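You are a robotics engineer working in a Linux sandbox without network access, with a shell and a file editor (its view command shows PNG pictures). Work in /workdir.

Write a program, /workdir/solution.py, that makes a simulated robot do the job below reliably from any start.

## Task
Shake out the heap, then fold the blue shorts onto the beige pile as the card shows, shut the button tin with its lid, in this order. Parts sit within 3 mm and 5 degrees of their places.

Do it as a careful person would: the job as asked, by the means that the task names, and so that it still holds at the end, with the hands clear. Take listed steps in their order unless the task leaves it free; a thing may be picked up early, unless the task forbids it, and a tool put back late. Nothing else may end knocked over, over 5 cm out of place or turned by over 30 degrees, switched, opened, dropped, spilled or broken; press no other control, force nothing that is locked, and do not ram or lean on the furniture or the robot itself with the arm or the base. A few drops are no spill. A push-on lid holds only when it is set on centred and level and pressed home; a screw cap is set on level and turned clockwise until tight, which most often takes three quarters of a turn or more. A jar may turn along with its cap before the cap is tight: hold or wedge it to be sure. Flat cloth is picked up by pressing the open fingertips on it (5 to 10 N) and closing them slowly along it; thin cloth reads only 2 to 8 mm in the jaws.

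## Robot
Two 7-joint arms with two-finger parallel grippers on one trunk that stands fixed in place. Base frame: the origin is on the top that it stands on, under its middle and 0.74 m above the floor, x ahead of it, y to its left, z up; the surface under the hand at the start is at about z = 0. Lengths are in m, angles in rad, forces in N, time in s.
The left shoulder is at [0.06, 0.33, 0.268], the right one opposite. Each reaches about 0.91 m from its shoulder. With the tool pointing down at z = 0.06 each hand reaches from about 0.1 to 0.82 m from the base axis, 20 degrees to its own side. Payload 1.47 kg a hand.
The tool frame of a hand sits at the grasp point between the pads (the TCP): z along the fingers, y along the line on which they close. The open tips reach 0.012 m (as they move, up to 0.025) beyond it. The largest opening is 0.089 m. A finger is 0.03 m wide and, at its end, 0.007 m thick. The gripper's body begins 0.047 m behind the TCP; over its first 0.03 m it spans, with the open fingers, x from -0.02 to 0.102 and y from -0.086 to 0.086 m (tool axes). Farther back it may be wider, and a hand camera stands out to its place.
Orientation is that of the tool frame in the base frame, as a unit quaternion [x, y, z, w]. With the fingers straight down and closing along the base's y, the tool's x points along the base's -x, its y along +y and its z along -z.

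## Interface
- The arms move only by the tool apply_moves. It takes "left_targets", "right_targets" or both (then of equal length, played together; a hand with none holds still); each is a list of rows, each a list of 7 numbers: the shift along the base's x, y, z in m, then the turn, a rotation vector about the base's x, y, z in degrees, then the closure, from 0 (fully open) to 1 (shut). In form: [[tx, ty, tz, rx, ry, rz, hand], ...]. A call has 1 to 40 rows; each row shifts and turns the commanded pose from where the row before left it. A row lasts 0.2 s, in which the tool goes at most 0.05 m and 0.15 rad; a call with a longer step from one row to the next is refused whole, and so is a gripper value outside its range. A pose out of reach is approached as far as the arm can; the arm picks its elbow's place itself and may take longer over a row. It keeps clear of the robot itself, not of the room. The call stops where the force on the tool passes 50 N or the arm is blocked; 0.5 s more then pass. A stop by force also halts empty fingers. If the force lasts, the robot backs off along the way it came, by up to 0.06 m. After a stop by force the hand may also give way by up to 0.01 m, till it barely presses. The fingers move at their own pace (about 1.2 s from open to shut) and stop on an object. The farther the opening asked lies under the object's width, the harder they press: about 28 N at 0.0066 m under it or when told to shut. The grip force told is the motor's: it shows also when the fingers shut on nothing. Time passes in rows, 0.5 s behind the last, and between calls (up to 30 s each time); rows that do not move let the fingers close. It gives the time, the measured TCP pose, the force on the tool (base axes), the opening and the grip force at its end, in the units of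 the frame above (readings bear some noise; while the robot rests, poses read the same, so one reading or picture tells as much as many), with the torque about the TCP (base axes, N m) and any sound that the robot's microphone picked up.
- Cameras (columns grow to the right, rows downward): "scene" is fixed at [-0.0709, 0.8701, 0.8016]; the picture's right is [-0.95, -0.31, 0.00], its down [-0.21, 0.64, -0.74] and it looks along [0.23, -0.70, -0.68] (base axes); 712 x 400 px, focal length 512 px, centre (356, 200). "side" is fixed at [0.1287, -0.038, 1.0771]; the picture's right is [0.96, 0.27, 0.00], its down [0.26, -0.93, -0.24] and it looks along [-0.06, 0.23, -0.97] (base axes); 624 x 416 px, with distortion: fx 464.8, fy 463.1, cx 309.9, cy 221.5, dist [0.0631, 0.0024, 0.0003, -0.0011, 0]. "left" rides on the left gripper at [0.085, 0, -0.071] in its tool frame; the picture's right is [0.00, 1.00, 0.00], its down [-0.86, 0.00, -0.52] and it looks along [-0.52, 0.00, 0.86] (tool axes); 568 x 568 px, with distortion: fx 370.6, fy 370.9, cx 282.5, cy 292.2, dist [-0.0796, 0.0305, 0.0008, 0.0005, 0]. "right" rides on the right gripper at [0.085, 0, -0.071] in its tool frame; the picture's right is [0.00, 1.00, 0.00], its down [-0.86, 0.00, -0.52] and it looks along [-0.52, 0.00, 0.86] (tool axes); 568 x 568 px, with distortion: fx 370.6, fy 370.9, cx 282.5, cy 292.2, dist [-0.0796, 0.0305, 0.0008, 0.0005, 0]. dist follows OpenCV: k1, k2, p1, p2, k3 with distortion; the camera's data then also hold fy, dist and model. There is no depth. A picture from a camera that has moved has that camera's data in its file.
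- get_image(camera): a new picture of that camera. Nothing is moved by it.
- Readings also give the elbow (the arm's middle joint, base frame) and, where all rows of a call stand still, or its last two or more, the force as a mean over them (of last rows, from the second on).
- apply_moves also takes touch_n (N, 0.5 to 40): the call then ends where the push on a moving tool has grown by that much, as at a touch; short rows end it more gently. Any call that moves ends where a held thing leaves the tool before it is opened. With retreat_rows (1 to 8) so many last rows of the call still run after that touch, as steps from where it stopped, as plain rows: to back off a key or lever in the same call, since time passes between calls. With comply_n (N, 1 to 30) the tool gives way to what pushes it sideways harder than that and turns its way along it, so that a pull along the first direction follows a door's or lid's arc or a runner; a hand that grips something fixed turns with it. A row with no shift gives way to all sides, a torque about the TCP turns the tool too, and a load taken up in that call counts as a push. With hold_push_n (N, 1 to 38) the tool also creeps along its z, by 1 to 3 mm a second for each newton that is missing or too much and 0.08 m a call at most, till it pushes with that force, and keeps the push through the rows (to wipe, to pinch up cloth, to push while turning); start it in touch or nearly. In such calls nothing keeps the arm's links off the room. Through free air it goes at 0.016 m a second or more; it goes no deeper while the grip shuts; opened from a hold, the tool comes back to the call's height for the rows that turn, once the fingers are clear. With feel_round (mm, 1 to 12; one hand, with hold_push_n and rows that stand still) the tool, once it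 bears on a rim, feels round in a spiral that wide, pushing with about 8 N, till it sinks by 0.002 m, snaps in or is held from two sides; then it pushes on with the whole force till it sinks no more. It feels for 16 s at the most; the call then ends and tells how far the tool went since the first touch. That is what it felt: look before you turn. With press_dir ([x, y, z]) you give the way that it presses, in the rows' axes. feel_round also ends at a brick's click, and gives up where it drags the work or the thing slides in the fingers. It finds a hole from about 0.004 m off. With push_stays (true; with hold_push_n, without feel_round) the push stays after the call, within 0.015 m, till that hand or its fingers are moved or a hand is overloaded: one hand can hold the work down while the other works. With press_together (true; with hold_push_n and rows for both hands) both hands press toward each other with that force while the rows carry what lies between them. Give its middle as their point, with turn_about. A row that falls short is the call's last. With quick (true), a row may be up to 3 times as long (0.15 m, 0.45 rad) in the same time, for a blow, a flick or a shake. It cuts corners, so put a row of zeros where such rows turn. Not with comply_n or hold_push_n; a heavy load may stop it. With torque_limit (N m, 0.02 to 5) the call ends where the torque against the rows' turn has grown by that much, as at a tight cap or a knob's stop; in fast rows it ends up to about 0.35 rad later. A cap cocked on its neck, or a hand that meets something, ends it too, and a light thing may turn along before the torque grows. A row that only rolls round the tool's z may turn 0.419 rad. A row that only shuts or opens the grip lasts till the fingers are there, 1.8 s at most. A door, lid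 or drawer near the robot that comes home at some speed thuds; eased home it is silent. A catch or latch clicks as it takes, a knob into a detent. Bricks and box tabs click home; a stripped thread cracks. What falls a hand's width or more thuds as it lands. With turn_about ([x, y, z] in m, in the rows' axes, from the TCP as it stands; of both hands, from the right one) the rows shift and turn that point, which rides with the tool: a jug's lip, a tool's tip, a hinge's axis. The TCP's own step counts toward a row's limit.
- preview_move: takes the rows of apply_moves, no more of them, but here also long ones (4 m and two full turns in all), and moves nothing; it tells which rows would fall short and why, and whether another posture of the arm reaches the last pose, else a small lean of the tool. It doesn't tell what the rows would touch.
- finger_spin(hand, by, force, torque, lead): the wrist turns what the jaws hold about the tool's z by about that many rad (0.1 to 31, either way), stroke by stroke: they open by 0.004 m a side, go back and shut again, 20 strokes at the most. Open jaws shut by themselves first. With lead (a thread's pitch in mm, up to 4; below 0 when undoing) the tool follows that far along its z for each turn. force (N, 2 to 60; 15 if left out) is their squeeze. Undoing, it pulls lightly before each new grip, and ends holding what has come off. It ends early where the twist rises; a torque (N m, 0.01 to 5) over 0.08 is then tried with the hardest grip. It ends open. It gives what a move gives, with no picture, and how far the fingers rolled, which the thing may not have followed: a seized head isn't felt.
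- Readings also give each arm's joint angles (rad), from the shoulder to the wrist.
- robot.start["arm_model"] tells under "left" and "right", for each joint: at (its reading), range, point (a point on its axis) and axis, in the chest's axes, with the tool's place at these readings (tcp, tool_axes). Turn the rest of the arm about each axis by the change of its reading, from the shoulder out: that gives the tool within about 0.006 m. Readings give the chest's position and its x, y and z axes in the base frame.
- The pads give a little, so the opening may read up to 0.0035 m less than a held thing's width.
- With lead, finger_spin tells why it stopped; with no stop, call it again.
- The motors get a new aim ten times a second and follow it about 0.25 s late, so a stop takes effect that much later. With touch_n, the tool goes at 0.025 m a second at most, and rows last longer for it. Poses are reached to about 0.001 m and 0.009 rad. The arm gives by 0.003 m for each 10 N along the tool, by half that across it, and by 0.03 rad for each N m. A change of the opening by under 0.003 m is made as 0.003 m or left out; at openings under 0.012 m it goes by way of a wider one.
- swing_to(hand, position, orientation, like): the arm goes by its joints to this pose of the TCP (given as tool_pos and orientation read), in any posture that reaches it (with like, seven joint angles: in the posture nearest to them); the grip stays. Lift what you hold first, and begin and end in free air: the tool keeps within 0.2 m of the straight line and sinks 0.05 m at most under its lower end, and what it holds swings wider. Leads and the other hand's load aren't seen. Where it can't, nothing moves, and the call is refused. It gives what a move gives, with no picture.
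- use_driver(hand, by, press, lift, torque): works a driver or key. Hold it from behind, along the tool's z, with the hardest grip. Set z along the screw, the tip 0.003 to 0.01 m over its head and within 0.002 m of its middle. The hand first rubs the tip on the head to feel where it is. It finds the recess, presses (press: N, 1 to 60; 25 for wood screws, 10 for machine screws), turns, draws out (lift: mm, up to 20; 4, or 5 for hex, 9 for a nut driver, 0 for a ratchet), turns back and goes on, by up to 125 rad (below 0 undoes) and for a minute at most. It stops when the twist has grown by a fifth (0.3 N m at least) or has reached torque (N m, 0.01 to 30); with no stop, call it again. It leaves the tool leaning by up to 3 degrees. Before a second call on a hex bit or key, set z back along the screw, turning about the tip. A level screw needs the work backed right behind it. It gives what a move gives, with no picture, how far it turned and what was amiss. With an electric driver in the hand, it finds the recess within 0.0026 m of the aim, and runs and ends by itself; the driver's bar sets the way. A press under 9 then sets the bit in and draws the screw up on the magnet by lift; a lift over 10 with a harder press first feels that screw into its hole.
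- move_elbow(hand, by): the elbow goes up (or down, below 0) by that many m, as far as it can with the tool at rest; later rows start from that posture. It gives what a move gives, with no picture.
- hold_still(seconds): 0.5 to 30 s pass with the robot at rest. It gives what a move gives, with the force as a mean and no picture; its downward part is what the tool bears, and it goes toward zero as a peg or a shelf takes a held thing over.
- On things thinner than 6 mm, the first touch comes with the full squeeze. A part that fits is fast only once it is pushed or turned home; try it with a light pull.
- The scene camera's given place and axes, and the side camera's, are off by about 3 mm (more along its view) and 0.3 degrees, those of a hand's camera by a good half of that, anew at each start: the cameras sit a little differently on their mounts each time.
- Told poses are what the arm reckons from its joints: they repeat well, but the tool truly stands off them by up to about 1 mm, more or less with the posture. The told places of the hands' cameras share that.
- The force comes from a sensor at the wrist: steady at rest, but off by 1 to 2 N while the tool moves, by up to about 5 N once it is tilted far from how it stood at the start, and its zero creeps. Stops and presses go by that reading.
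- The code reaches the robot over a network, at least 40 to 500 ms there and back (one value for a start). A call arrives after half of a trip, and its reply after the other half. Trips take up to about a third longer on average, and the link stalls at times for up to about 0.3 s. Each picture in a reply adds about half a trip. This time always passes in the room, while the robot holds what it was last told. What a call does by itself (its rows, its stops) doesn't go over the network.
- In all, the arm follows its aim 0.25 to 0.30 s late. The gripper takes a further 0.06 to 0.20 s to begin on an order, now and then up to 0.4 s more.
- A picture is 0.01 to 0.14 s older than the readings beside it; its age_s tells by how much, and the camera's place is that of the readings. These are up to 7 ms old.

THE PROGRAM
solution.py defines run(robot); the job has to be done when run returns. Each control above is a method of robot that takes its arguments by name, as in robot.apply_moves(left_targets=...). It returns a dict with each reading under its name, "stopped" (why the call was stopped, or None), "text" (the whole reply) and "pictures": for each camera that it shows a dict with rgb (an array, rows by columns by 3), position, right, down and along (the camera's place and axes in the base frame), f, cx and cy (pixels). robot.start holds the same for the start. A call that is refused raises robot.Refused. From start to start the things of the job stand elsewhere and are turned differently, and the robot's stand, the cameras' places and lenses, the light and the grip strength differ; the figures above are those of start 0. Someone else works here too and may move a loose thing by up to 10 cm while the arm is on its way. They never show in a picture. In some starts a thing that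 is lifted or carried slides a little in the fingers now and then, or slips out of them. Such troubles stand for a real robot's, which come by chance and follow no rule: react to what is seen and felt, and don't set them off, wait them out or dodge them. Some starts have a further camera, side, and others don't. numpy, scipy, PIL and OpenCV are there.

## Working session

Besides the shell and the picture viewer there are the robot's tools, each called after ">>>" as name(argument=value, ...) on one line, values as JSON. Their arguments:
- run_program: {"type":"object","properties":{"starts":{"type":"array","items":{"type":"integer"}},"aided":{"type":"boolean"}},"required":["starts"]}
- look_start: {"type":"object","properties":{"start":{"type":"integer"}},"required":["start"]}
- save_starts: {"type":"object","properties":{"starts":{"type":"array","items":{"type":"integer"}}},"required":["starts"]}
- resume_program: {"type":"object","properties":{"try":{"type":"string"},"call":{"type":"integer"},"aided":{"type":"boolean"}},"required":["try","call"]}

Start 0 reads:
time: 0.0
left_tool_pos: [0.339, 0.4129, 0.3458]
left_orientation: [0.0, 1.0, 0.0, -0.001]
left_ft_force: [0.0, 0.0, 0.0]
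left_ft_torque: [0.0, 0.0, 0.0]
left_gripper_width: 0.0888
left_grip_force: 0.0
left_joint angles: [-0.867, -0.702, 0.382, 2.253, 0.243, 1.555, 2.569]
left_elbow: [-0.0231, 0.2009, 0.5231]
right_tool_pos: [0.3897, 0.0367, 0.3567]
right_orientation: [0.0, 1.0, 0.0, 0.0]
right_ft_force: [0.0, 0.0, 0.0]
right_ft_torque: [0.0, 0.0, 0.0]
right_gripper_width: 0.0888
right_grip_force: 0.0
right_joint angles: [0.763, 0.058, 0.079, 1.606, -0.005, 1.48, -2.3]
right_elbow: [0.1072, -0.279, 0.558]
chest position: [-0.0001, 0.0001, 0.2682]
chest axes: [[1.0, 0.0, 0.0], [0.0, 1.0, 0.0], [0.0, 0.0, 1.0]]
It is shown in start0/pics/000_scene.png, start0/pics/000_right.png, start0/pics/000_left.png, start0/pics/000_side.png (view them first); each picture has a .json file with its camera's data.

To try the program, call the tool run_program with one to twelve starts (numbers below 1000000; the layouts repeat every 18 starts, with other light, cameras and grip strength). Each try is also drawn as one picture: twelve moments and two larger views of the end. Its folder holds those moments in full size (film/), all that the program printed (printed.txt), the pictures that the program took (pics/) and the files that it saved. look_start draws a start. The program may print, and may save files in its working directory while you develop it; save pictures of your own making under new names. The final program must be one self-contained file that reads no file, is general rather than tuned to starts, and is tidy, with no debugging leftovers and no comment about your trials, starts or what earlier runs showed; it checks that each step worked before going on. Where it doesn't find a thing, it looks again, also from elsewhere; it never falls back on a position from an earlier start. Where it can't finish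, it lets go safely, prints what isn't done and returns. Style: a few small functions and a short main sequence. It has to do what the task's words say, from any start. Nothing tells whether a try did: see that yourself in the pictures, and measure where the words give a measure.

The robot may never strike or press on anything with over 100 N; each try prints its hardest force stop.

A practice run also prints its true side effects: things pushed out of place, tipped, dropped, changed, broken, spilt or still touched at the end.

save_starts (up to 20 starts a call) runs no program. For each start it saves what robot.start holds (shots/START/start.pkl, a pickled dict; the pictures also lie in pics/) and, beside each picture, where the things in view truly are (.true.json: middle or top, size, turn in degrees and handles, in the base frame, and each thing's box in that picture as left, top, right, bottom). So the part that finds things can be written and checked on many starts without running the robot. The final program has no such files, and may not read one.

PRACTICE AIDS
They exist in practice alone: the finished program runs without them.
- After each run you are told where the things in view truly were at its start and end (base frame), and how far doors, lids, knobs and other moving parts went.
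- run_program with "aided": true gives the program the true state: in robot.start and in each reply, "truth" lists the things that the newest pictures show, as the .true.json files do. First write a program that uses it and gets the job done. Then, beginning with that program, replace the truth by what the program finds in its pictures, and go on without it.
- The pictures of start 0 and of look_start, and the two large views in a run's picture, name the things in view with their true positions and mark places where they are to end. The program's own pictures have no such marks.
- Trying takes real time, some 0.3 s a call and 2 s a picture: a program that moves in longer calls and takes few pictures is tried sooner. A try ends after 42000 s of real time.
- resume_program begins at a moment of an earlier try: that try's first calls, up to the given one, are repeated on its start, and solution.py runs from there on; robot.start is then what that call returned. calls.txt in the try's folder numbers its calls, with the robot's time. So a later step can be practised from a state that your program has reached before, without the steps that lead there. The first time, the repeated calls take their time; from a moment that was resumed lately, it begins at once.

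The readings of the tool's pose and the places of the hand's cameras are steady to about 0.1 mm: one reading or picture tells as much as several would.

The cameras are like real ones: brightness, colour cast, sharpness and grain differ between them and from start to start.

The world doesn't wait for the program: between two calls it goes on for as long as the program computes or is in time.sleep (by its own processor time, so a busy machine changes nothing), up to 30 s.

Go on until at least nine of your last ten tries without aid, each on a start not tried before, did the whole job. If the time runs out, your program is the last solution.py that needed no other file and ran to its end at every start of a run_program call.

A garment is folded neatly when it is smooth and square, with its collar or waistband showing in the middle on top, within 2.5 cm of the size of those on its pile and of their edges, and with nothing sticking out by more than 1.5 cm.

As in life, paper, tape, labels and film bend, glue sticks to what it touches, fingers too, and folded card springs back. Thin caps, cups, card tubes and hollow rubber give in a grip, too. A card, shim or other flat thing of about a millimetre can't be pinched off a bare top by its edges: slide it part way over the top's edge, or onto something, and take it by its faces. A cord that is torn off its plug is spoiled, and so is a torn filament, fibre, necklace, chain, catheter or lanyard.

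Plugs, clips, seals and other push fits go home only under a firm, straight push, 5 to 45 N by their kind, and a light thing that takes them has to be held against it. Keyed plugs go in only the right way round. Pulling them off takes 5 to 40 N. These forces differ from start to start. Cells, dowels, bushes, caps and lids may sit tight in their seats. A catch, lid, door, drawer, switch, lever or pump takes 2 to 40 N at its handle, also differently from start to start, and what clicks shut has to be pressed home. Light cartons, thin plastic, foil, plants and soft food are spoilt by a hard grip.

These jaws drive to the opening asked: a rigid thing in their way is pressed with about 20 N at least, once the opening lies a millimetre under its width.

```bash
cd /workdir; ls -laR . | head -60; nproc; free -g; python3 -V; pip list 2>/dev/null
```

```text
.:
total 16
drwxr-xr-x  4 agent agent 4096 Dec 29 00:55 .
drwxr-xr-x 22 root  root  4096 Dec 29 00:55 ..
drwxr-xr-x  2 agent agent 4096 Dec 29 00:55 pics
drwxr-xr-x  3 agent agent 4096 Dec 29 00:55 start0

./pics:
total 8
drwxr-xr-x 2 agent agent 4096 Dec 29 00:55 .
drwxr-xr-x 4 agent agent 4096 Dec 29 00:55 ..

./start0:
total 12
drwxr-xr-x 3 agent agent 4096 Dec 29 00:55 .
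drwxr-xr-x 4 agent agent 4096 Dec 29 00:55 ..
drwxr-xr-x 2 agent agent 4096 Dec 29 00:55 pics

./start0/pics:
total 1528
drwxr-xr-x 2 agent agent   4096 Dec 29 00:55 .
drwxr-xr-x 3 agent agent   4096 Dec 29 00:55 ..
-rw-r--r-- 1 agent agent    269 Jan  1  1970 000_left.json
-rw-r--r-- 1 agent agent 340566 Jan  1  1970 000_left.png
-rw-r--r-- 1 agent agent    274 Jan  1  1970 000_right.json
-rw-r--r-- 1 agent agent 418340 Jan  1  1970 000_right.png
-rw-r--r-- 1 agent agent    199 Jan  1  1970 000_scene.json
-rw-r--r-- 1 agent agent 394418 Jan  1  1970 000_scene.png
-rw-r--r-- 1 agent agent    275 Jan  1  1970 000_side.json
-rw-r--r-- 1 agent agent 375597 Jan  1  1970 000_side.png
2
               total        used        free      shared  buff/cache   available
Mem:               3           0           3           0           0           3
Swap:              0           0           0
Python 3.13.15
```

View /workdir/start0/pics/000_scene.png

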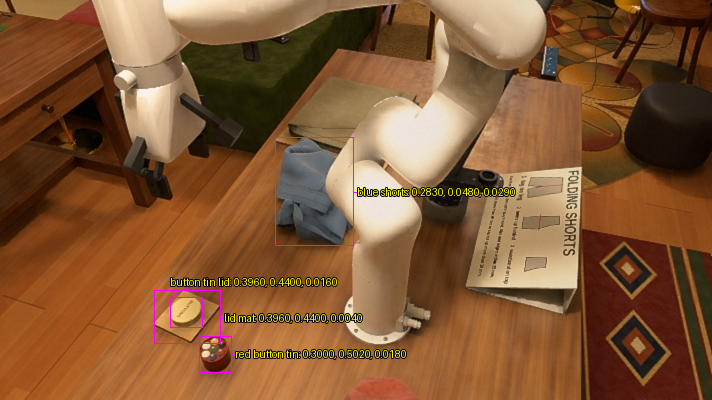

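View /workdir/start0/pics/000_right.png

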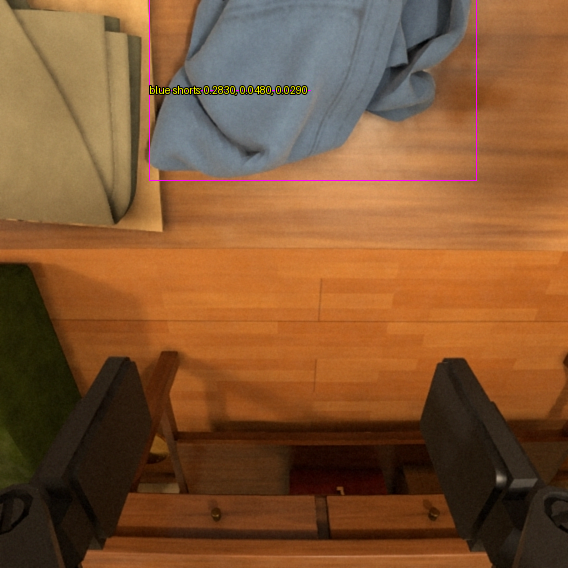

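View /workdir/start0/pics/000_left.png

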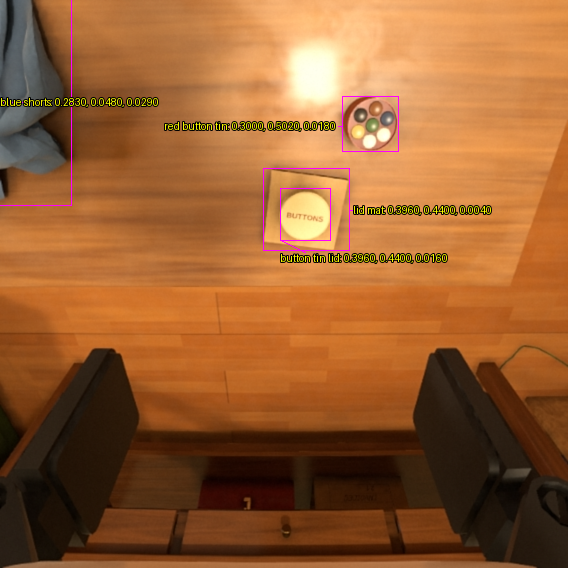

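View /workdir/start0/pics/000_side.png

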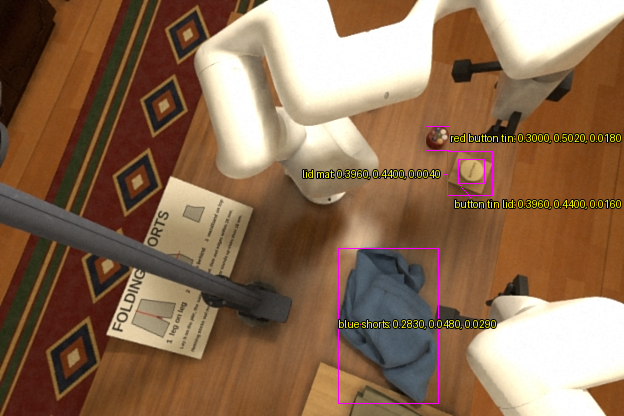

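```bash
cd /workdir; for f in start0/pics/*.json; do echo $f; cat $f; echo; done; python3 -c "
import numpy, scipy, PIL, cv2; print(numpy.__version__, scipy.__version__, PIL.__version__, cv2.__version__)"; python3 -c "import matplotlib" ; python3 -c "import sklearn"; python3 -c "import torch"; which gcc g++ cc
```

```text
start0/pics/000_left.json
{"position": [0.2533, 0.4129, 0.417], "right": [0.0, 1.0, 0.0002], "down": [0.8573, -0.0002, 0.5148], "along": [0.5148, 0.0002, -0.8573], "f": 370.6, "cx": 282.5, "cy": 292.2, "fy": 370.9, "dist": [-0.0796, 0.0305, 0.0008, 0.0005, 0], "model": "radial", "age_s": 0.023}
start0/pics/000_right.json
{"position": [0.3042, 0.0363, 0.4278], "right": [0.0001, 1.0, -0.0003], "down": [0.8564, 0.0001, 0.5164], "along": [0.5164, -0.0003, -0.8564], "f": 370.6, "cx": 282.5, "cy": 292.2, "fy": 370.9, "dist": [-0.0796, 0.0305, 0.0008, 0.0005, 0], "model": "radial", "age_s": 0.047}
start0/pics/000_scene.json
{"position": [-0.0709, 0.8701, 0.8016], "right": [-0.9507, -0.3102, 0.0], "down": [-0.2101, 0.644, -0.7356], "along": [0.2282, -0.6993, -0.6774], "f": 512.0, "cx": 356.0, "cy": 200.0, "age_s": 0.025}
start0/pics/000_side.json
{"position": [0.1287, -0.038, 1.0771], "right": [0.9632, 0.2687, 0.0], "down": [0.2607, -0.9348, -0.2411], "along": [-0.0648, 0.2322, -0.9705], "f": 464.8, "cx": 309.9, "cy": 221.5, "fy": 463.1, "dist": [0.0631, 0.0024, 0.0003, -0.0011, 0], "model": "radial", "age_s": 0.019}
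2.3.5 1.16.1 12.3.0 4.12.0Traceback (most recent call last):
  File "<string>", line 1, in <module>
    import matplotlib
ModuleNotFoundError: No module named 'matplotlib'
Traceback (most recent call last):
  File "<string>", line 1, in <module>
    import sklearn
ModuleNotFoundError: No module named 'sklearn'
Traceback (most recent call last):
  File "<string>", line 1, in <module>
    import torch
ModuleNotFoundError: No module named 'torch'
which: no gcc in (/usr/local/sbin:/usr/local/bin:/usr/sbin:/usr/bin:/sbin:/bin)
which: no g++ in (/usr/local/sbin:/usr/local/bin:/usr/sbin:/usr/bin:/sbin:/bin)
which: no cc in (/usr/local/sbin:/usr/local/bin:/usr/sbin:/usr/bin:/sbin:/bin)
```

>>> save_starts(starts=[0,1,2,3,4,5,6,7,8,9,10,11,12,13,14,15,16,17])

```text
shots/0: start.pkl, pics/000_scene.true.json, pics/000_right.true.json, pics/000_left.true.json, pics/000_side.true.json
shots/1: start.pkl, pics/000_scene.true.json, pics/000_right.true.json, pics/000_left.true.json, pics/000_side.true.json
shots/2: start.pkl, pics/000_scene.true.json, pics/000_right.true.json, pics/000_left.true.json, pics/000_side.true.json
shots/3: start.pkl, pics/000_scene.true.json, pics/000_right.true.json, pics/000_left.true.json, pics/000_side.true.json
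shots/4: start.pkl, pics/000_scene.true.json, pics/000_right.true.json, pics/000_left.true.json, pics/000_side.true.json
shots/5: start.pkl, pics/000_scene.true.json, pics/000_right.true.json, pics/000_left.true.json, pics/000_side.true.json
shots/6: start.pkl, pics/000_scene.true.json, pics/000_right.true.json, pics/000_left.true.json, pics/000_side.true.json
shots/7: start.pkl, pics/000_scene.true.json, pics/000_right.true.json, pics/000_left.true.json, pics/000_side.true.json
shots/8: start.pkl, pics/000_scene.true.json, pics/000_right.true.json, pics/000_left.true.json, pics/000_side.true.json
shots/9: start.pkl, pics/000_scene.true.json, pics/000_right.true.json, pics/000_left.true.json, pics/000_side.true.json
shots/10: start.pkl, pics/000_scene.true.json, pics/000_right.true.json, pics/000_left.true.json, pics/000_side.true.json
shots/11: start.pkl, pics/000_scene.true.json, pics/000_right.true.json, pics/000_left.true.json, pics/000_side.true.json
shots/12: start.pkl, pics/000_scene.true.json, pics/000_right.true.json, pics/000_left.true.json, pics/000_side.true.json
shots/13: start.pkl, pics/000_scene.true.json, pics/000_right.true.json, pics/000_left.true.json, pics/000_side.true.json
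shots/14: start.pkl, pics/000_scene.true.json, pics/000_right.true.json, pics/000_left.true.json, pics/000_side.true.json
shots/15: start.pkl, pics/000_scene.true.json, pics/000_right.true.json, pics/000_left.true.json, pics/000_side.true.json
shots/16: start.pkl, pics/000_scene.true.json, pics/000_right.true.json, pics/000_left.true.json, pics/000_side.true.json
shots/17: start.pkl, pics/000_scene.true.json, pics/000_right.true.json, pics/000_left.true.json, pics/000_side.true.json
```

```bash
cd /workdir; ls shots/0 shots/0/pics; for f in shots/0/pics/*.true.json; do echo $f; cat $f; echo; done; python3 -c "
import pickle
d=pickle.load(open('shots/0/start.pkl','rb'))
for k,v in d.items():
    if k=='pictures':
        for c,p in v.items(): print(c,{a:(b.shape if a=='rgb' else b) for a,b in p.items()})
    else: print(k,':',v)
"
```

```text
shots/0:
pics
start.pkl

shots/0/pics:
000_left.json
000_left.png
000_left.true.json
000_right.json
000_right.png
000_right.true.json
000_scene.json
000_scene.png
000_scene.true.json
000_side.json
000_side.png
000_side.true.json
shots/0/pics/000_left.true.json
{"time_s": 0.0, "things": [{"name": "blue shorts", "centre": [0.283, 0.048, 0.029], "corners": [[0.189, -0.01, 0.029], [0.385, -0.102, 0.038], [0.335, 0.183, 0.011], [0.184, 0.184, 0.003]], "top_z": 0.088, "own_corners": [[0.33, 0.019, 0.001], [0.309, 0.113, 0.001], [0.295, 0.149, 0.036], [0.327, 0.046, 0.003]], "lies_open": 0.2, "neck": [0.265, 0.134, 0.042], "box": [-15, -3, 71, 205]}, {"name": "red button tin", "centre": [0.3, 0.502, 0.018], "size": [0.048, 0.048, 0.036], "yaw": 54.0, "tilt": 0, "foot_top_z": [0.0, 0.036], "box": [342, 96, 398, 151]}, {"name": "button tin lid", "centre": [0.396, 0.44, 0.016], "size": [0.055, 0.055, 0.016], "yaw": 83.0, "tilt": 0, "foot_top_z":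 [0.008, 0.025], "box": [280, 188, 330, 240]}, {"name": "lid mat", "centre": [0.396, 0.44, 0.004], "size": [0.085, 0.085, 0.008], "yaw": 83.0, "tilt": 0, "foot_top_z": [0.0, 0.008], "box": [263, 168, 349, 250]}]}
shots/0/pics/000_right.true.json
{"time_s": 0.0, "things": [{"name": "blue shorts", "centre": [0.283, 0.048, 0.029], "corners": [[0.189, -0.01, 0.029], [0.385, -0.102, 0.038], [0.335, 0.183, 0.011], [0.184, 0.184, 0.003]], "top_z": 0.088, "own_corners": [[0.33, 0.019, 0.001], [0.309, 0.113, 0.001], [0.295, 0.149, 0.036], [0.327, 0.046, 0.003]], "lies_open": 0.2, "neck": [0.265, 0.134, 0.042], "box": [149, -4, 476, 180]}, {"name": "red button tin", "centre": [0.3, 0.502, 0.018], "size": [0.048, 0.048, 0.036], "yaw": 54.0, "tilt": 0, "foot_top_z": [0.0, 0.036]}, {"name": "button tin lid", "centre": [0.396, 0.44, 0.016], "size": [0.055, 0.055, 0.016], "yaw": 83.0, "tilt": 0, "foot_top_z": [0.008, 0.025]}, {"name": "lid mat", "centre": [0.396, 0.44, 0.004], "size": [0.085, 0.085, 0.008], "yaw": 83.0, "tilt": 0, "foot_top_z": [0.0, 0.008]}]}
shots/0/pics/000_scene.true.json
{"time_s": 0.0, "things": [{"name": "blue shorts", "centre": [0.283, 0.048, 0.029], "corners": [[0.189, -0.01, 0.029], [0.385, -0.102, 0.038], [0.335, 0.183, 0.011], [0.184, 0.184, 0.003]], "top_z": 0.088, "own_corners": [[0.33, 0.019, 0.001], [0.309, 0.113, 0.001], [0.295, 0.149, 0.036], [0.327, 0.046, 0.003]], "lies_open": 0.2, "neck": [0.265, 0.134, 0.042], "box": [275, 137, 353, 245]}, {"name": "red button tin", "centre": [0.3, 0.502, 0.018], "size": [0.048, 0.048, 0.036], "yaw": 54.0, "tilt": 0, "foot_top_z": [0.0, 0.036], "box": [199, 336, 231, 372]}, {"name": "button tin lid", "centre": [0.396, 0.44, 0.016], "size": [0.055, 0.055, 0.016], "yaw": 83.0, "tilt": 0, "foot_top_z": [0.008, 0.025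], "box": [170, 297, 202, 327]}, {"name": "lid mat", "centre": [0.396, 0.44, 0.004], "size": [0.085, 0.085, 0.008], "yaw": 83.0, "tilt": 0, "foot_top_z": [0.0, 0.008], "box": [154, 290, 220, 343]}]}
shots/0/pics/000_side.true.json
{"time_s": 0.0, "things": [{"name": "blue shorts", "centre": [0.283, 0.048, 0.029], "corners": [[0.189, -0.01, 0.029], [0.385, -0.102, 0.038], [0.335, 0.183, 0.011], [0.184, 0.184, 0.003]], "top_z": 0.088, "own_corners": [[0.33, 0.019, 0.001], [0.309, 0.113, 0.001], [0.295, 0.149, 0.036], [0.327, 0.046, 0.003]], "lies_open": 0.2, "neck": [0.265, 0.134, 0.042], "box": [338, 248, 438, 403]}, {"name": "red button tin", "centre": [0.3, 0.502, 0.018], "size": [0.048, 0.048, 0.036], "yaw": 54.0, "tilt": 0, "foot_top_z": [0.0, 0.036], "box": [425, 126, 449, 150]}, {"name": "button tin lid", "centre": [0.396, 0.44, 0.016], "size": [0.055, 0.055, 0.016], "yaw": 83.0, "tilt": 0, "foot_top_z": [0.008, 0.025], "box": [458, 159, 484, 183]}, {"name": "lid mat", "centre": [0.396, 0.44, 0.004], "size": [0.085, 0.085, 0.008], "yaw": 83.0, "tilt": 0, "foot_top_z": [0.0, 0.008], "box": [447, 151, 492, 195]}]}
stopped : None
text : time: 0.0
left_tool_pos: [0.339, 0.4129, 0.3458]
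left_orientation: [0.0, 1.0, 0.0, -0.001]
left_ft_force: [0.0, 0.0, 0.0]
left_ft_torque: [0.0, 0.0, 0.0]
left_gripper_width: 0.0888
left_grip_force: 0.0
left_joint angles: [-0.867, -0.702, 0.382, 2.253, 0.243, 1.555, 2.569]
left_elbow: [-0.0231, 0.2009, 0.5231]
right_tool_pos: [0.3897, 0.0367, 0.3567]
right_orientation: [0.0, 1.0, 0.0, 0.0]
right_ft_force: [0.0, 0.0, 0.0]
right_ft_torque: [0.0, 0.0, 0.0]
right_gripper_width: 0.0888
right_grip_force: 0.0
right_joint angles: [0.763, 0.058, 0.079, 1.606, -0.005, 1.48, -2.3]
right_elbow: [0.1072, -0.279, 0.558]
chest position: [-0.0001, 0.0001, 0.2682]
chest axes: [[1.0, 0.0, 0.0], [0.0, 1.0, 0.0], [0.0, 0.0, 1.0]]
time : 0.0
left_tool_pos : [0.339, 0.4129, 0.3458]
left_orientation : [0.0, 1.0, 0.0, -0.001]
left_ft_force : [0.0, 0.0, 0.0]
left_ft_torque : [0.0, 0.0, 0.0]
left_gripper_width : 0.0888
left_grip_force : 0.0
left_joint angles : [-0.867, -0.702, 0.382, 2.253, 0.243, 1.555, 2.569]
left_elbow : [-0.0231, 0.2009, 0.5231]
right_tool_pos : [0.3897, 0.0367, 0.3567]
right_orientation : [0.0, 1.0, 0.0, 0.0]
right_ft_force : [0.0, 0.0, 0.0]
right_ft_torque : [0.0, 0.0, 0.0]
right_gripper_width : 0.0888
right_grip_force : 0.0
right_joint angles : [0.763, 0.058, 0.079, 1.606, -0.005, 1.48, -2.3]
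right_elbow : [0.1072, -0.279, 0.558]
chest position : [-0.0001, 0.0001, 0.2682]
chest axes : [[1.0, 0.0, 0.0], [0.0, 1.0, 0.0], [0.0, 0.0, 1.0]]
scene {'position': array([-0.0709,  0.8701,  0.8016]), 'right': array([-0.9507, -0.3102,  0.    ]), 'down': array([-0.2101,  0.644 , -0.7356]), 'along': array([ 0.2282, -0.6993, -0.6774]), 'f': 512.0, 'cx': 356.0, 'cy': 200.0, 'age_s': 0.025, 'rgb': (400, 712, 3)}
right {'position': array([0.3042, 0.0363, 0.4278]), 'right': array([ 1.e-04,  1.e+00, -3.e-04]), 'down': array([8.564e-01, 1.000e-04, 5.164e-01]), 'along': array([ 5.164e-01, -3.000e-04, -8.564e-01]), 'f': 370.6, 'cx': 282.5, 'cy': 292.2, 'fy': 370.9, 'dist': array([-0.0796,  0.0305,  0.0008,  0.0005,  0.    ]), 'model': 'radial', 'age_s': 0.047, 'rgb': (568, 568, 3)}
left {'position': array([0.2533, 0.4129, 0.417 ]), 'right': array([0.e+00, 1.e+00, 2.e-04]), 'down': array([ 8.573e-01, -2.000e-04,  5.148e-01]), 'along': array([ 5.148e-01,  2.000e-04, -8.573e-01]), 'f': 370.6, 'cx': 282.5, 'cy': 292.2, 'fy': 370.9, 'dist': array([-0.0796,  0.0305,  0.0008,  0.0005,  0.    ]), 'model': 'radial', 'age_s': 0.023, 'rgb': (568, 568, 3)}
side {'position': array([ 0.1287, -0.038 ,  1.0771]), 'right': array([0.9632, 0.2687, 0.    ]), 'down': array([ 0.2607, -0.9348, -0.2411]), 'along': array([-0.0648,  0.2322, -0.9705]), 'f': 464.8, 'cx': 309.9, 'cy': 221.5, 'fy': 463.1, 'dist': array([ 0.0631,  0.0024,  0.0003, -0.0011,  0.    ]), 'model': 'radial', 'age_s': 0.019, 'rgb': (416, 624, 3)}
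arm_model : {'left': {'at': [-0.86691, -0.70215, 0.38293, 2.25339, 0.24312, 1.55509, 2.56947], 'range': [[-3.05433, 3.05433], [-2.02458, 2.05949], [-3.05433, 3.05433], [-0.05236, 3.15905], [-3.05433, 3.05433], [-1.65806, 3.10669], [-3.05433, 3.05433]], 'point': [[0.06, 0.33, 0.0], [0.06, 0.33, 0.0], [-0.0625, 0.1857, 0.2237], [-0.0235, 0.2014, 0.2552], [0.2755, 0.3719, 0.3246], [0.2755, 0.3719, 0.3246], [0.3393, 0.4131, 0.2276]], 'axis': [[0.0, 0.0, -1.0], [-0.7623, 0.6472, 0.0], [0.418, 0.4924, -0.7635], [-0.5225, 0.8178, 0.2413], [-0.8403, -0.5419, 0.0168], [-0.5419, 0.8404, 0.0007], [0.0012, 0.0, 1.0]], 'slides': [False, False, False, False, False, False, False], 'tcp': [0.3391, 0.4131, 0.0778], 'tool_axes': [[-1.0, -0.0007, 0.0012], [-0.0007, 1.0, 0.0], [-0.0012, 0.0, -1.0]]}, 'right': {'at': [0.76288, 0.05672, 0.07854, 1.60588, -0.00506, 1.47934, -2.30034], 'range': [[-3.05433, 3.05433], [-2.02458, 2.05949], [-3.05433, 3.05433], [-0.05236, 3.15905], [-3.05433, 3.05433], [-1.65806, 3.10669], [-3.05433, 3.05433]], 'point': [[0.06, -0.33, 0.0], [0.06, -0.33, 0.0], [0.072, -0.3185, 0.2926], [0.1069, -0.2794, 0.2896], [0.3391, -0.02, 0.3354], [0.3391, -0.02, 0.3354], [0.3898, 0.0366, 0.2384]], 'axis': [[0.0, 0.0, 1.0], [-0.6911, 0.7228, 0.0], [0.041, 0.0392, 0.9984], [-0.7455, 0.6665, 0.0044], [0.6634, 0.7427, -0.0915], [-0.7458, 0.6661, -0.0006], [0.0004, -0.0005, -1.0]], 'slides': [False, False, False, False, False, False, False], 'tcp': [0.3899, 0.0366, 0.0886], 'tool_axes': [[-1.0, -0.0004, -0.0004], [-0.0004, 1.0, -0.0005], [0.0004, -0.0005, -1.0]]}}
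```

```bash
cd /workdir; mkdir -p v; cat > mont.py <<'E'
import sys,pickle,numpy as np,cv2
def mont(ims,cols,size=None,labels=None):
    out=[]
    for i,im in enumerate(ims):
        if size: 
            s=min(size[0]/im.shape[1],size[1]/im.shape[0])
            r=cv2.resize(im,None,fx=s,fy=s,interpolation=cv2.INTER_AREA if s<1 else cv2.INTER_CUBIC)
            t=np.zeros((size[1],size[0],3),np.uint8); t[:r.shape[0],:r.shape[1]]=r[:size[1],:size[0]]; im=t
        im=np.ascontiguousarray(im)
        if labels: cv2.putText(im,str(labels[i]),(4,16),0,0.55,(255,255,255),2)
        out.append(im)
    while len(out)%cols: out.append(np.zeros_like(out[0]))
    return np.vstack([np.hstack(out[i:i+cols]) for i in range(0,len(out),cols)])
if __name__=='__main__':
    # mont.py out cols w h files...
    o,c,w,h=sys.argv[1],int(sys.argv[2]),int(sys.argv[3]),int(sys.argv[4])
    fs=sys.argv[5:]
    cv2.imwrite(o,mont([cv2.imread(f) for f in fs],c,(w,h),['/'.join(f.split('/')[-3:])[-30:] for f in fs]))
E
python3 - <<'E'
import pickle,cv2
from mont import *
S=[pickle.load(open(f'shots/{i}/start.pkl','rb')) for i in range(18)]
for a in (0,9):
    cv2.imwrite(f'v/sc{a}.png',mont([s['pictures']['scene']['rgb'][:,:,::-1] for s in S[a:a+9]],3,(660,400),list(range(a,a+9))))
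for i,s in enumerate(S):
    print(i,{c:(p['rgb'].shape,np.round(p['position'],2).tolist(),round(p['f'])) for c,p in s['pictures'].items()})
E
```

```text
0 {'scene': ((400, 712, 3), [-0.07, 0.87, 0.8], 512), 'right': ((568, 568, 3), [0.3, 0.04, 0.43], 371), 'left': ((568, 568, 3), [0.25, 0.41, 0.42], 371), 'side': ((416, 624, 3), [0.13, -0.04, 1.08], 465)}
1 {'scene': ((400, 712, 3), [0.74, -0.14, 0.77], 513), 'right': ((568, 568, 3), [0.3, 0.07, 0.43], 371), 'left': ((568, 568, 3), [-0.02, 0.73, 0.43], 371), 'side': ((416, 624, 3), [0.14, 0.22, 1.16], 447)}
2 {'scene': ((400, 712, 3), [-0.06, 1.04, 1.26], 550), 'right': ((568, 568, 3), [0.37, 0.09, 0.34], 371), 'left': ((568, 568, 3), [-0.02, 0.73, 0.41], 371), 'side': ((416, 624, 3), [0.25, -0.02, 1.08], 565)}
3 {'scene': ((400, 712, 3), [0.74, 0.31, 0.97], 550), 'right': ((568, 568, 3), [0.37, 0.09, 0.35], 371), 'left': ((568, 568, 3), [-0.02, 0.73, 0.42], 371), 'side': ((416, 624, 3), [0.17, 0.14, 1.18], 581)}
4 {'scene': ((400, 712, 3), [0.66, -0.28, 0.79], 550), 'right': ((568, 568, 3), [0.3, 0.07, 0.4], 371), 'left': ((568, 568, 3), [0.28, 0.39, 0.39], 371), 'side': ((416, 624, 3), [-0.08, -0.14, 1.07], 458)}
5 {'scene': ((400, 712, 3), [-0.67, 0.52, 0.8], 509), 'right': ((568, 568, 3), [0.38, 0.01, 0.43], 371), 'left': ((568, 568, 3), [-0.02, 0.73, 0.42], 371), 'side': ((416, 624, 3), [0.15, 0.24, 1.2], 359)}
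6 {'scene': ((400, 712, 3), [1.02, 0.28, 1.16], 550), 'right': ((568, 568, 3), [0.38, 0.03, 0.35], 371), 'left': ((568, 568, 3), [-0.02, 0.73, 0.4], 371), 'side': ((416, 624, 3), [0.19, 0.21, 1.16], 424)}
7 {'scene': ((400, 712, 3), [-0.61, 0.46, 0.87], 516), 'right': ((568, 568, 3), [0.3, 0.07, 0.42], 371), 'left': ((568, 568, 3), [-0.02, 0.73, 0.44], 371), 'side': ((416, 624, 3), [0.18, 0.32, 1.17], 451)}
8 {'scene': ((400, 712, 3), [-0.46, 0.44, 0.95], 454), 'right': ((568, 568, 3), [0.38, 0.04, 0.34], 371), 'left': ((568, 568, 3), [-0.02, 0.73, 0.36], 371), 'side': ((416, 624, 3), [0.24, -0.02, 1.45], 581)}
9 {'scene': ((400, 712, 3), [0.74, 0.31, 0.95], 550), 'right': ((568, 568, 3), [0.38, 0.03, 0.39], 371), 'left': ((568, 568, 3), [-0.02, 0.73, 0.37], 371), 'side': ((416, 624, 3), [0.44, 0.25, 1.49], 581)}
10 {'scene': ((400, 712, 3), [-1.1, 0.28, 1.42], 550), 'right': ((568, 568, 3), [0.31, 0.02, 0.43], 371), 'left': ((568, 568, 3), [-0.02, 0.73, 0.42], 371), 'side': ((416, 624, 3), [0.13, 0.01, 1.13], 456)}
11 {'scene': ((400, 712, 3), [-0.62, 0.46, 0.81], 506), 'right': ((568, 568, 3), [0.3, 0.06, 0.38], 371), 'left': ((568, 568, 3), [-0.02, 0.73, 0.44], 371), 'side': ((416, 624, 3), [-0.01, 0.51, 1.49], 581)}
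12 {'scene': ((400, 712, 3), [-0.52, 0.54, 0.95], 533), 'right': ((568, 568, 3), [0.3, 0.06, 0.39], 371), 'left': ((568, 568, 3), [-0.02, 0.73, 0.42], 371), 'side': ((416, 624, 3), [0.25, 0.37, 1.17], 456)}
13 {'scene': ((400, 712, 3), [0.91, -0.4, 1.01], 550), 'right': ((568, 568, 3), [0.23, 0.04, 0.44], 371), 'left': ((568, 568, 3), [-0.02, 0.73, 0.39], 371), 'side': ((416, 624, 3), [0.17, 0.16, 1.19], 444)}
14 {'scene': ((400, 712, 3), [1.19, 0.44, 0.96], 550), 'right': ((568, 568, 3), [0.38, 0.04, 0.33], 371), 'left': ((568, 568, 3), [-0.02, 0.73, 0.36], 371), 'side': ((416, 624, 3), [0.25, 0.02, 1.12], 541)}
15 {'scene': ((400, 712, 3), [0.88, 0.31, 0.9], 550), 'right': ((568, 568, 3), [0.41, 0.06, 0.34], 371), 'left': ((568, 568, 3), [-0.02, 0.73, 0.38], 371), 'side': ((416, 624, 3), [0.17, 0.38, 1.22], 441)}
16 {'scene': ((400, 712, 3), [-0.56, 0.39, 0.92], 510), 'right': ((568, 568, 3), [0.3, 0.08, 0.37], 371), 'left': ((568, 568, 3), [-0.02, 0.73, 0.37], 371), 'side': ((416, 624, 3), [0.24, 0.07, 1.15], 549)}
17 {'scene': ((400, 712, 3), [0.6, -0.32, 0.68], 548), 'right': ((568, 568, 3), [0.3, 0.04, 0.43], 371), 'left': ((568, 568, 3), [-0.02, 0.73, 0.42], 371), 'side': ((416, 624, 3), [0.18, 0.07, 1.1], 407)}
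```

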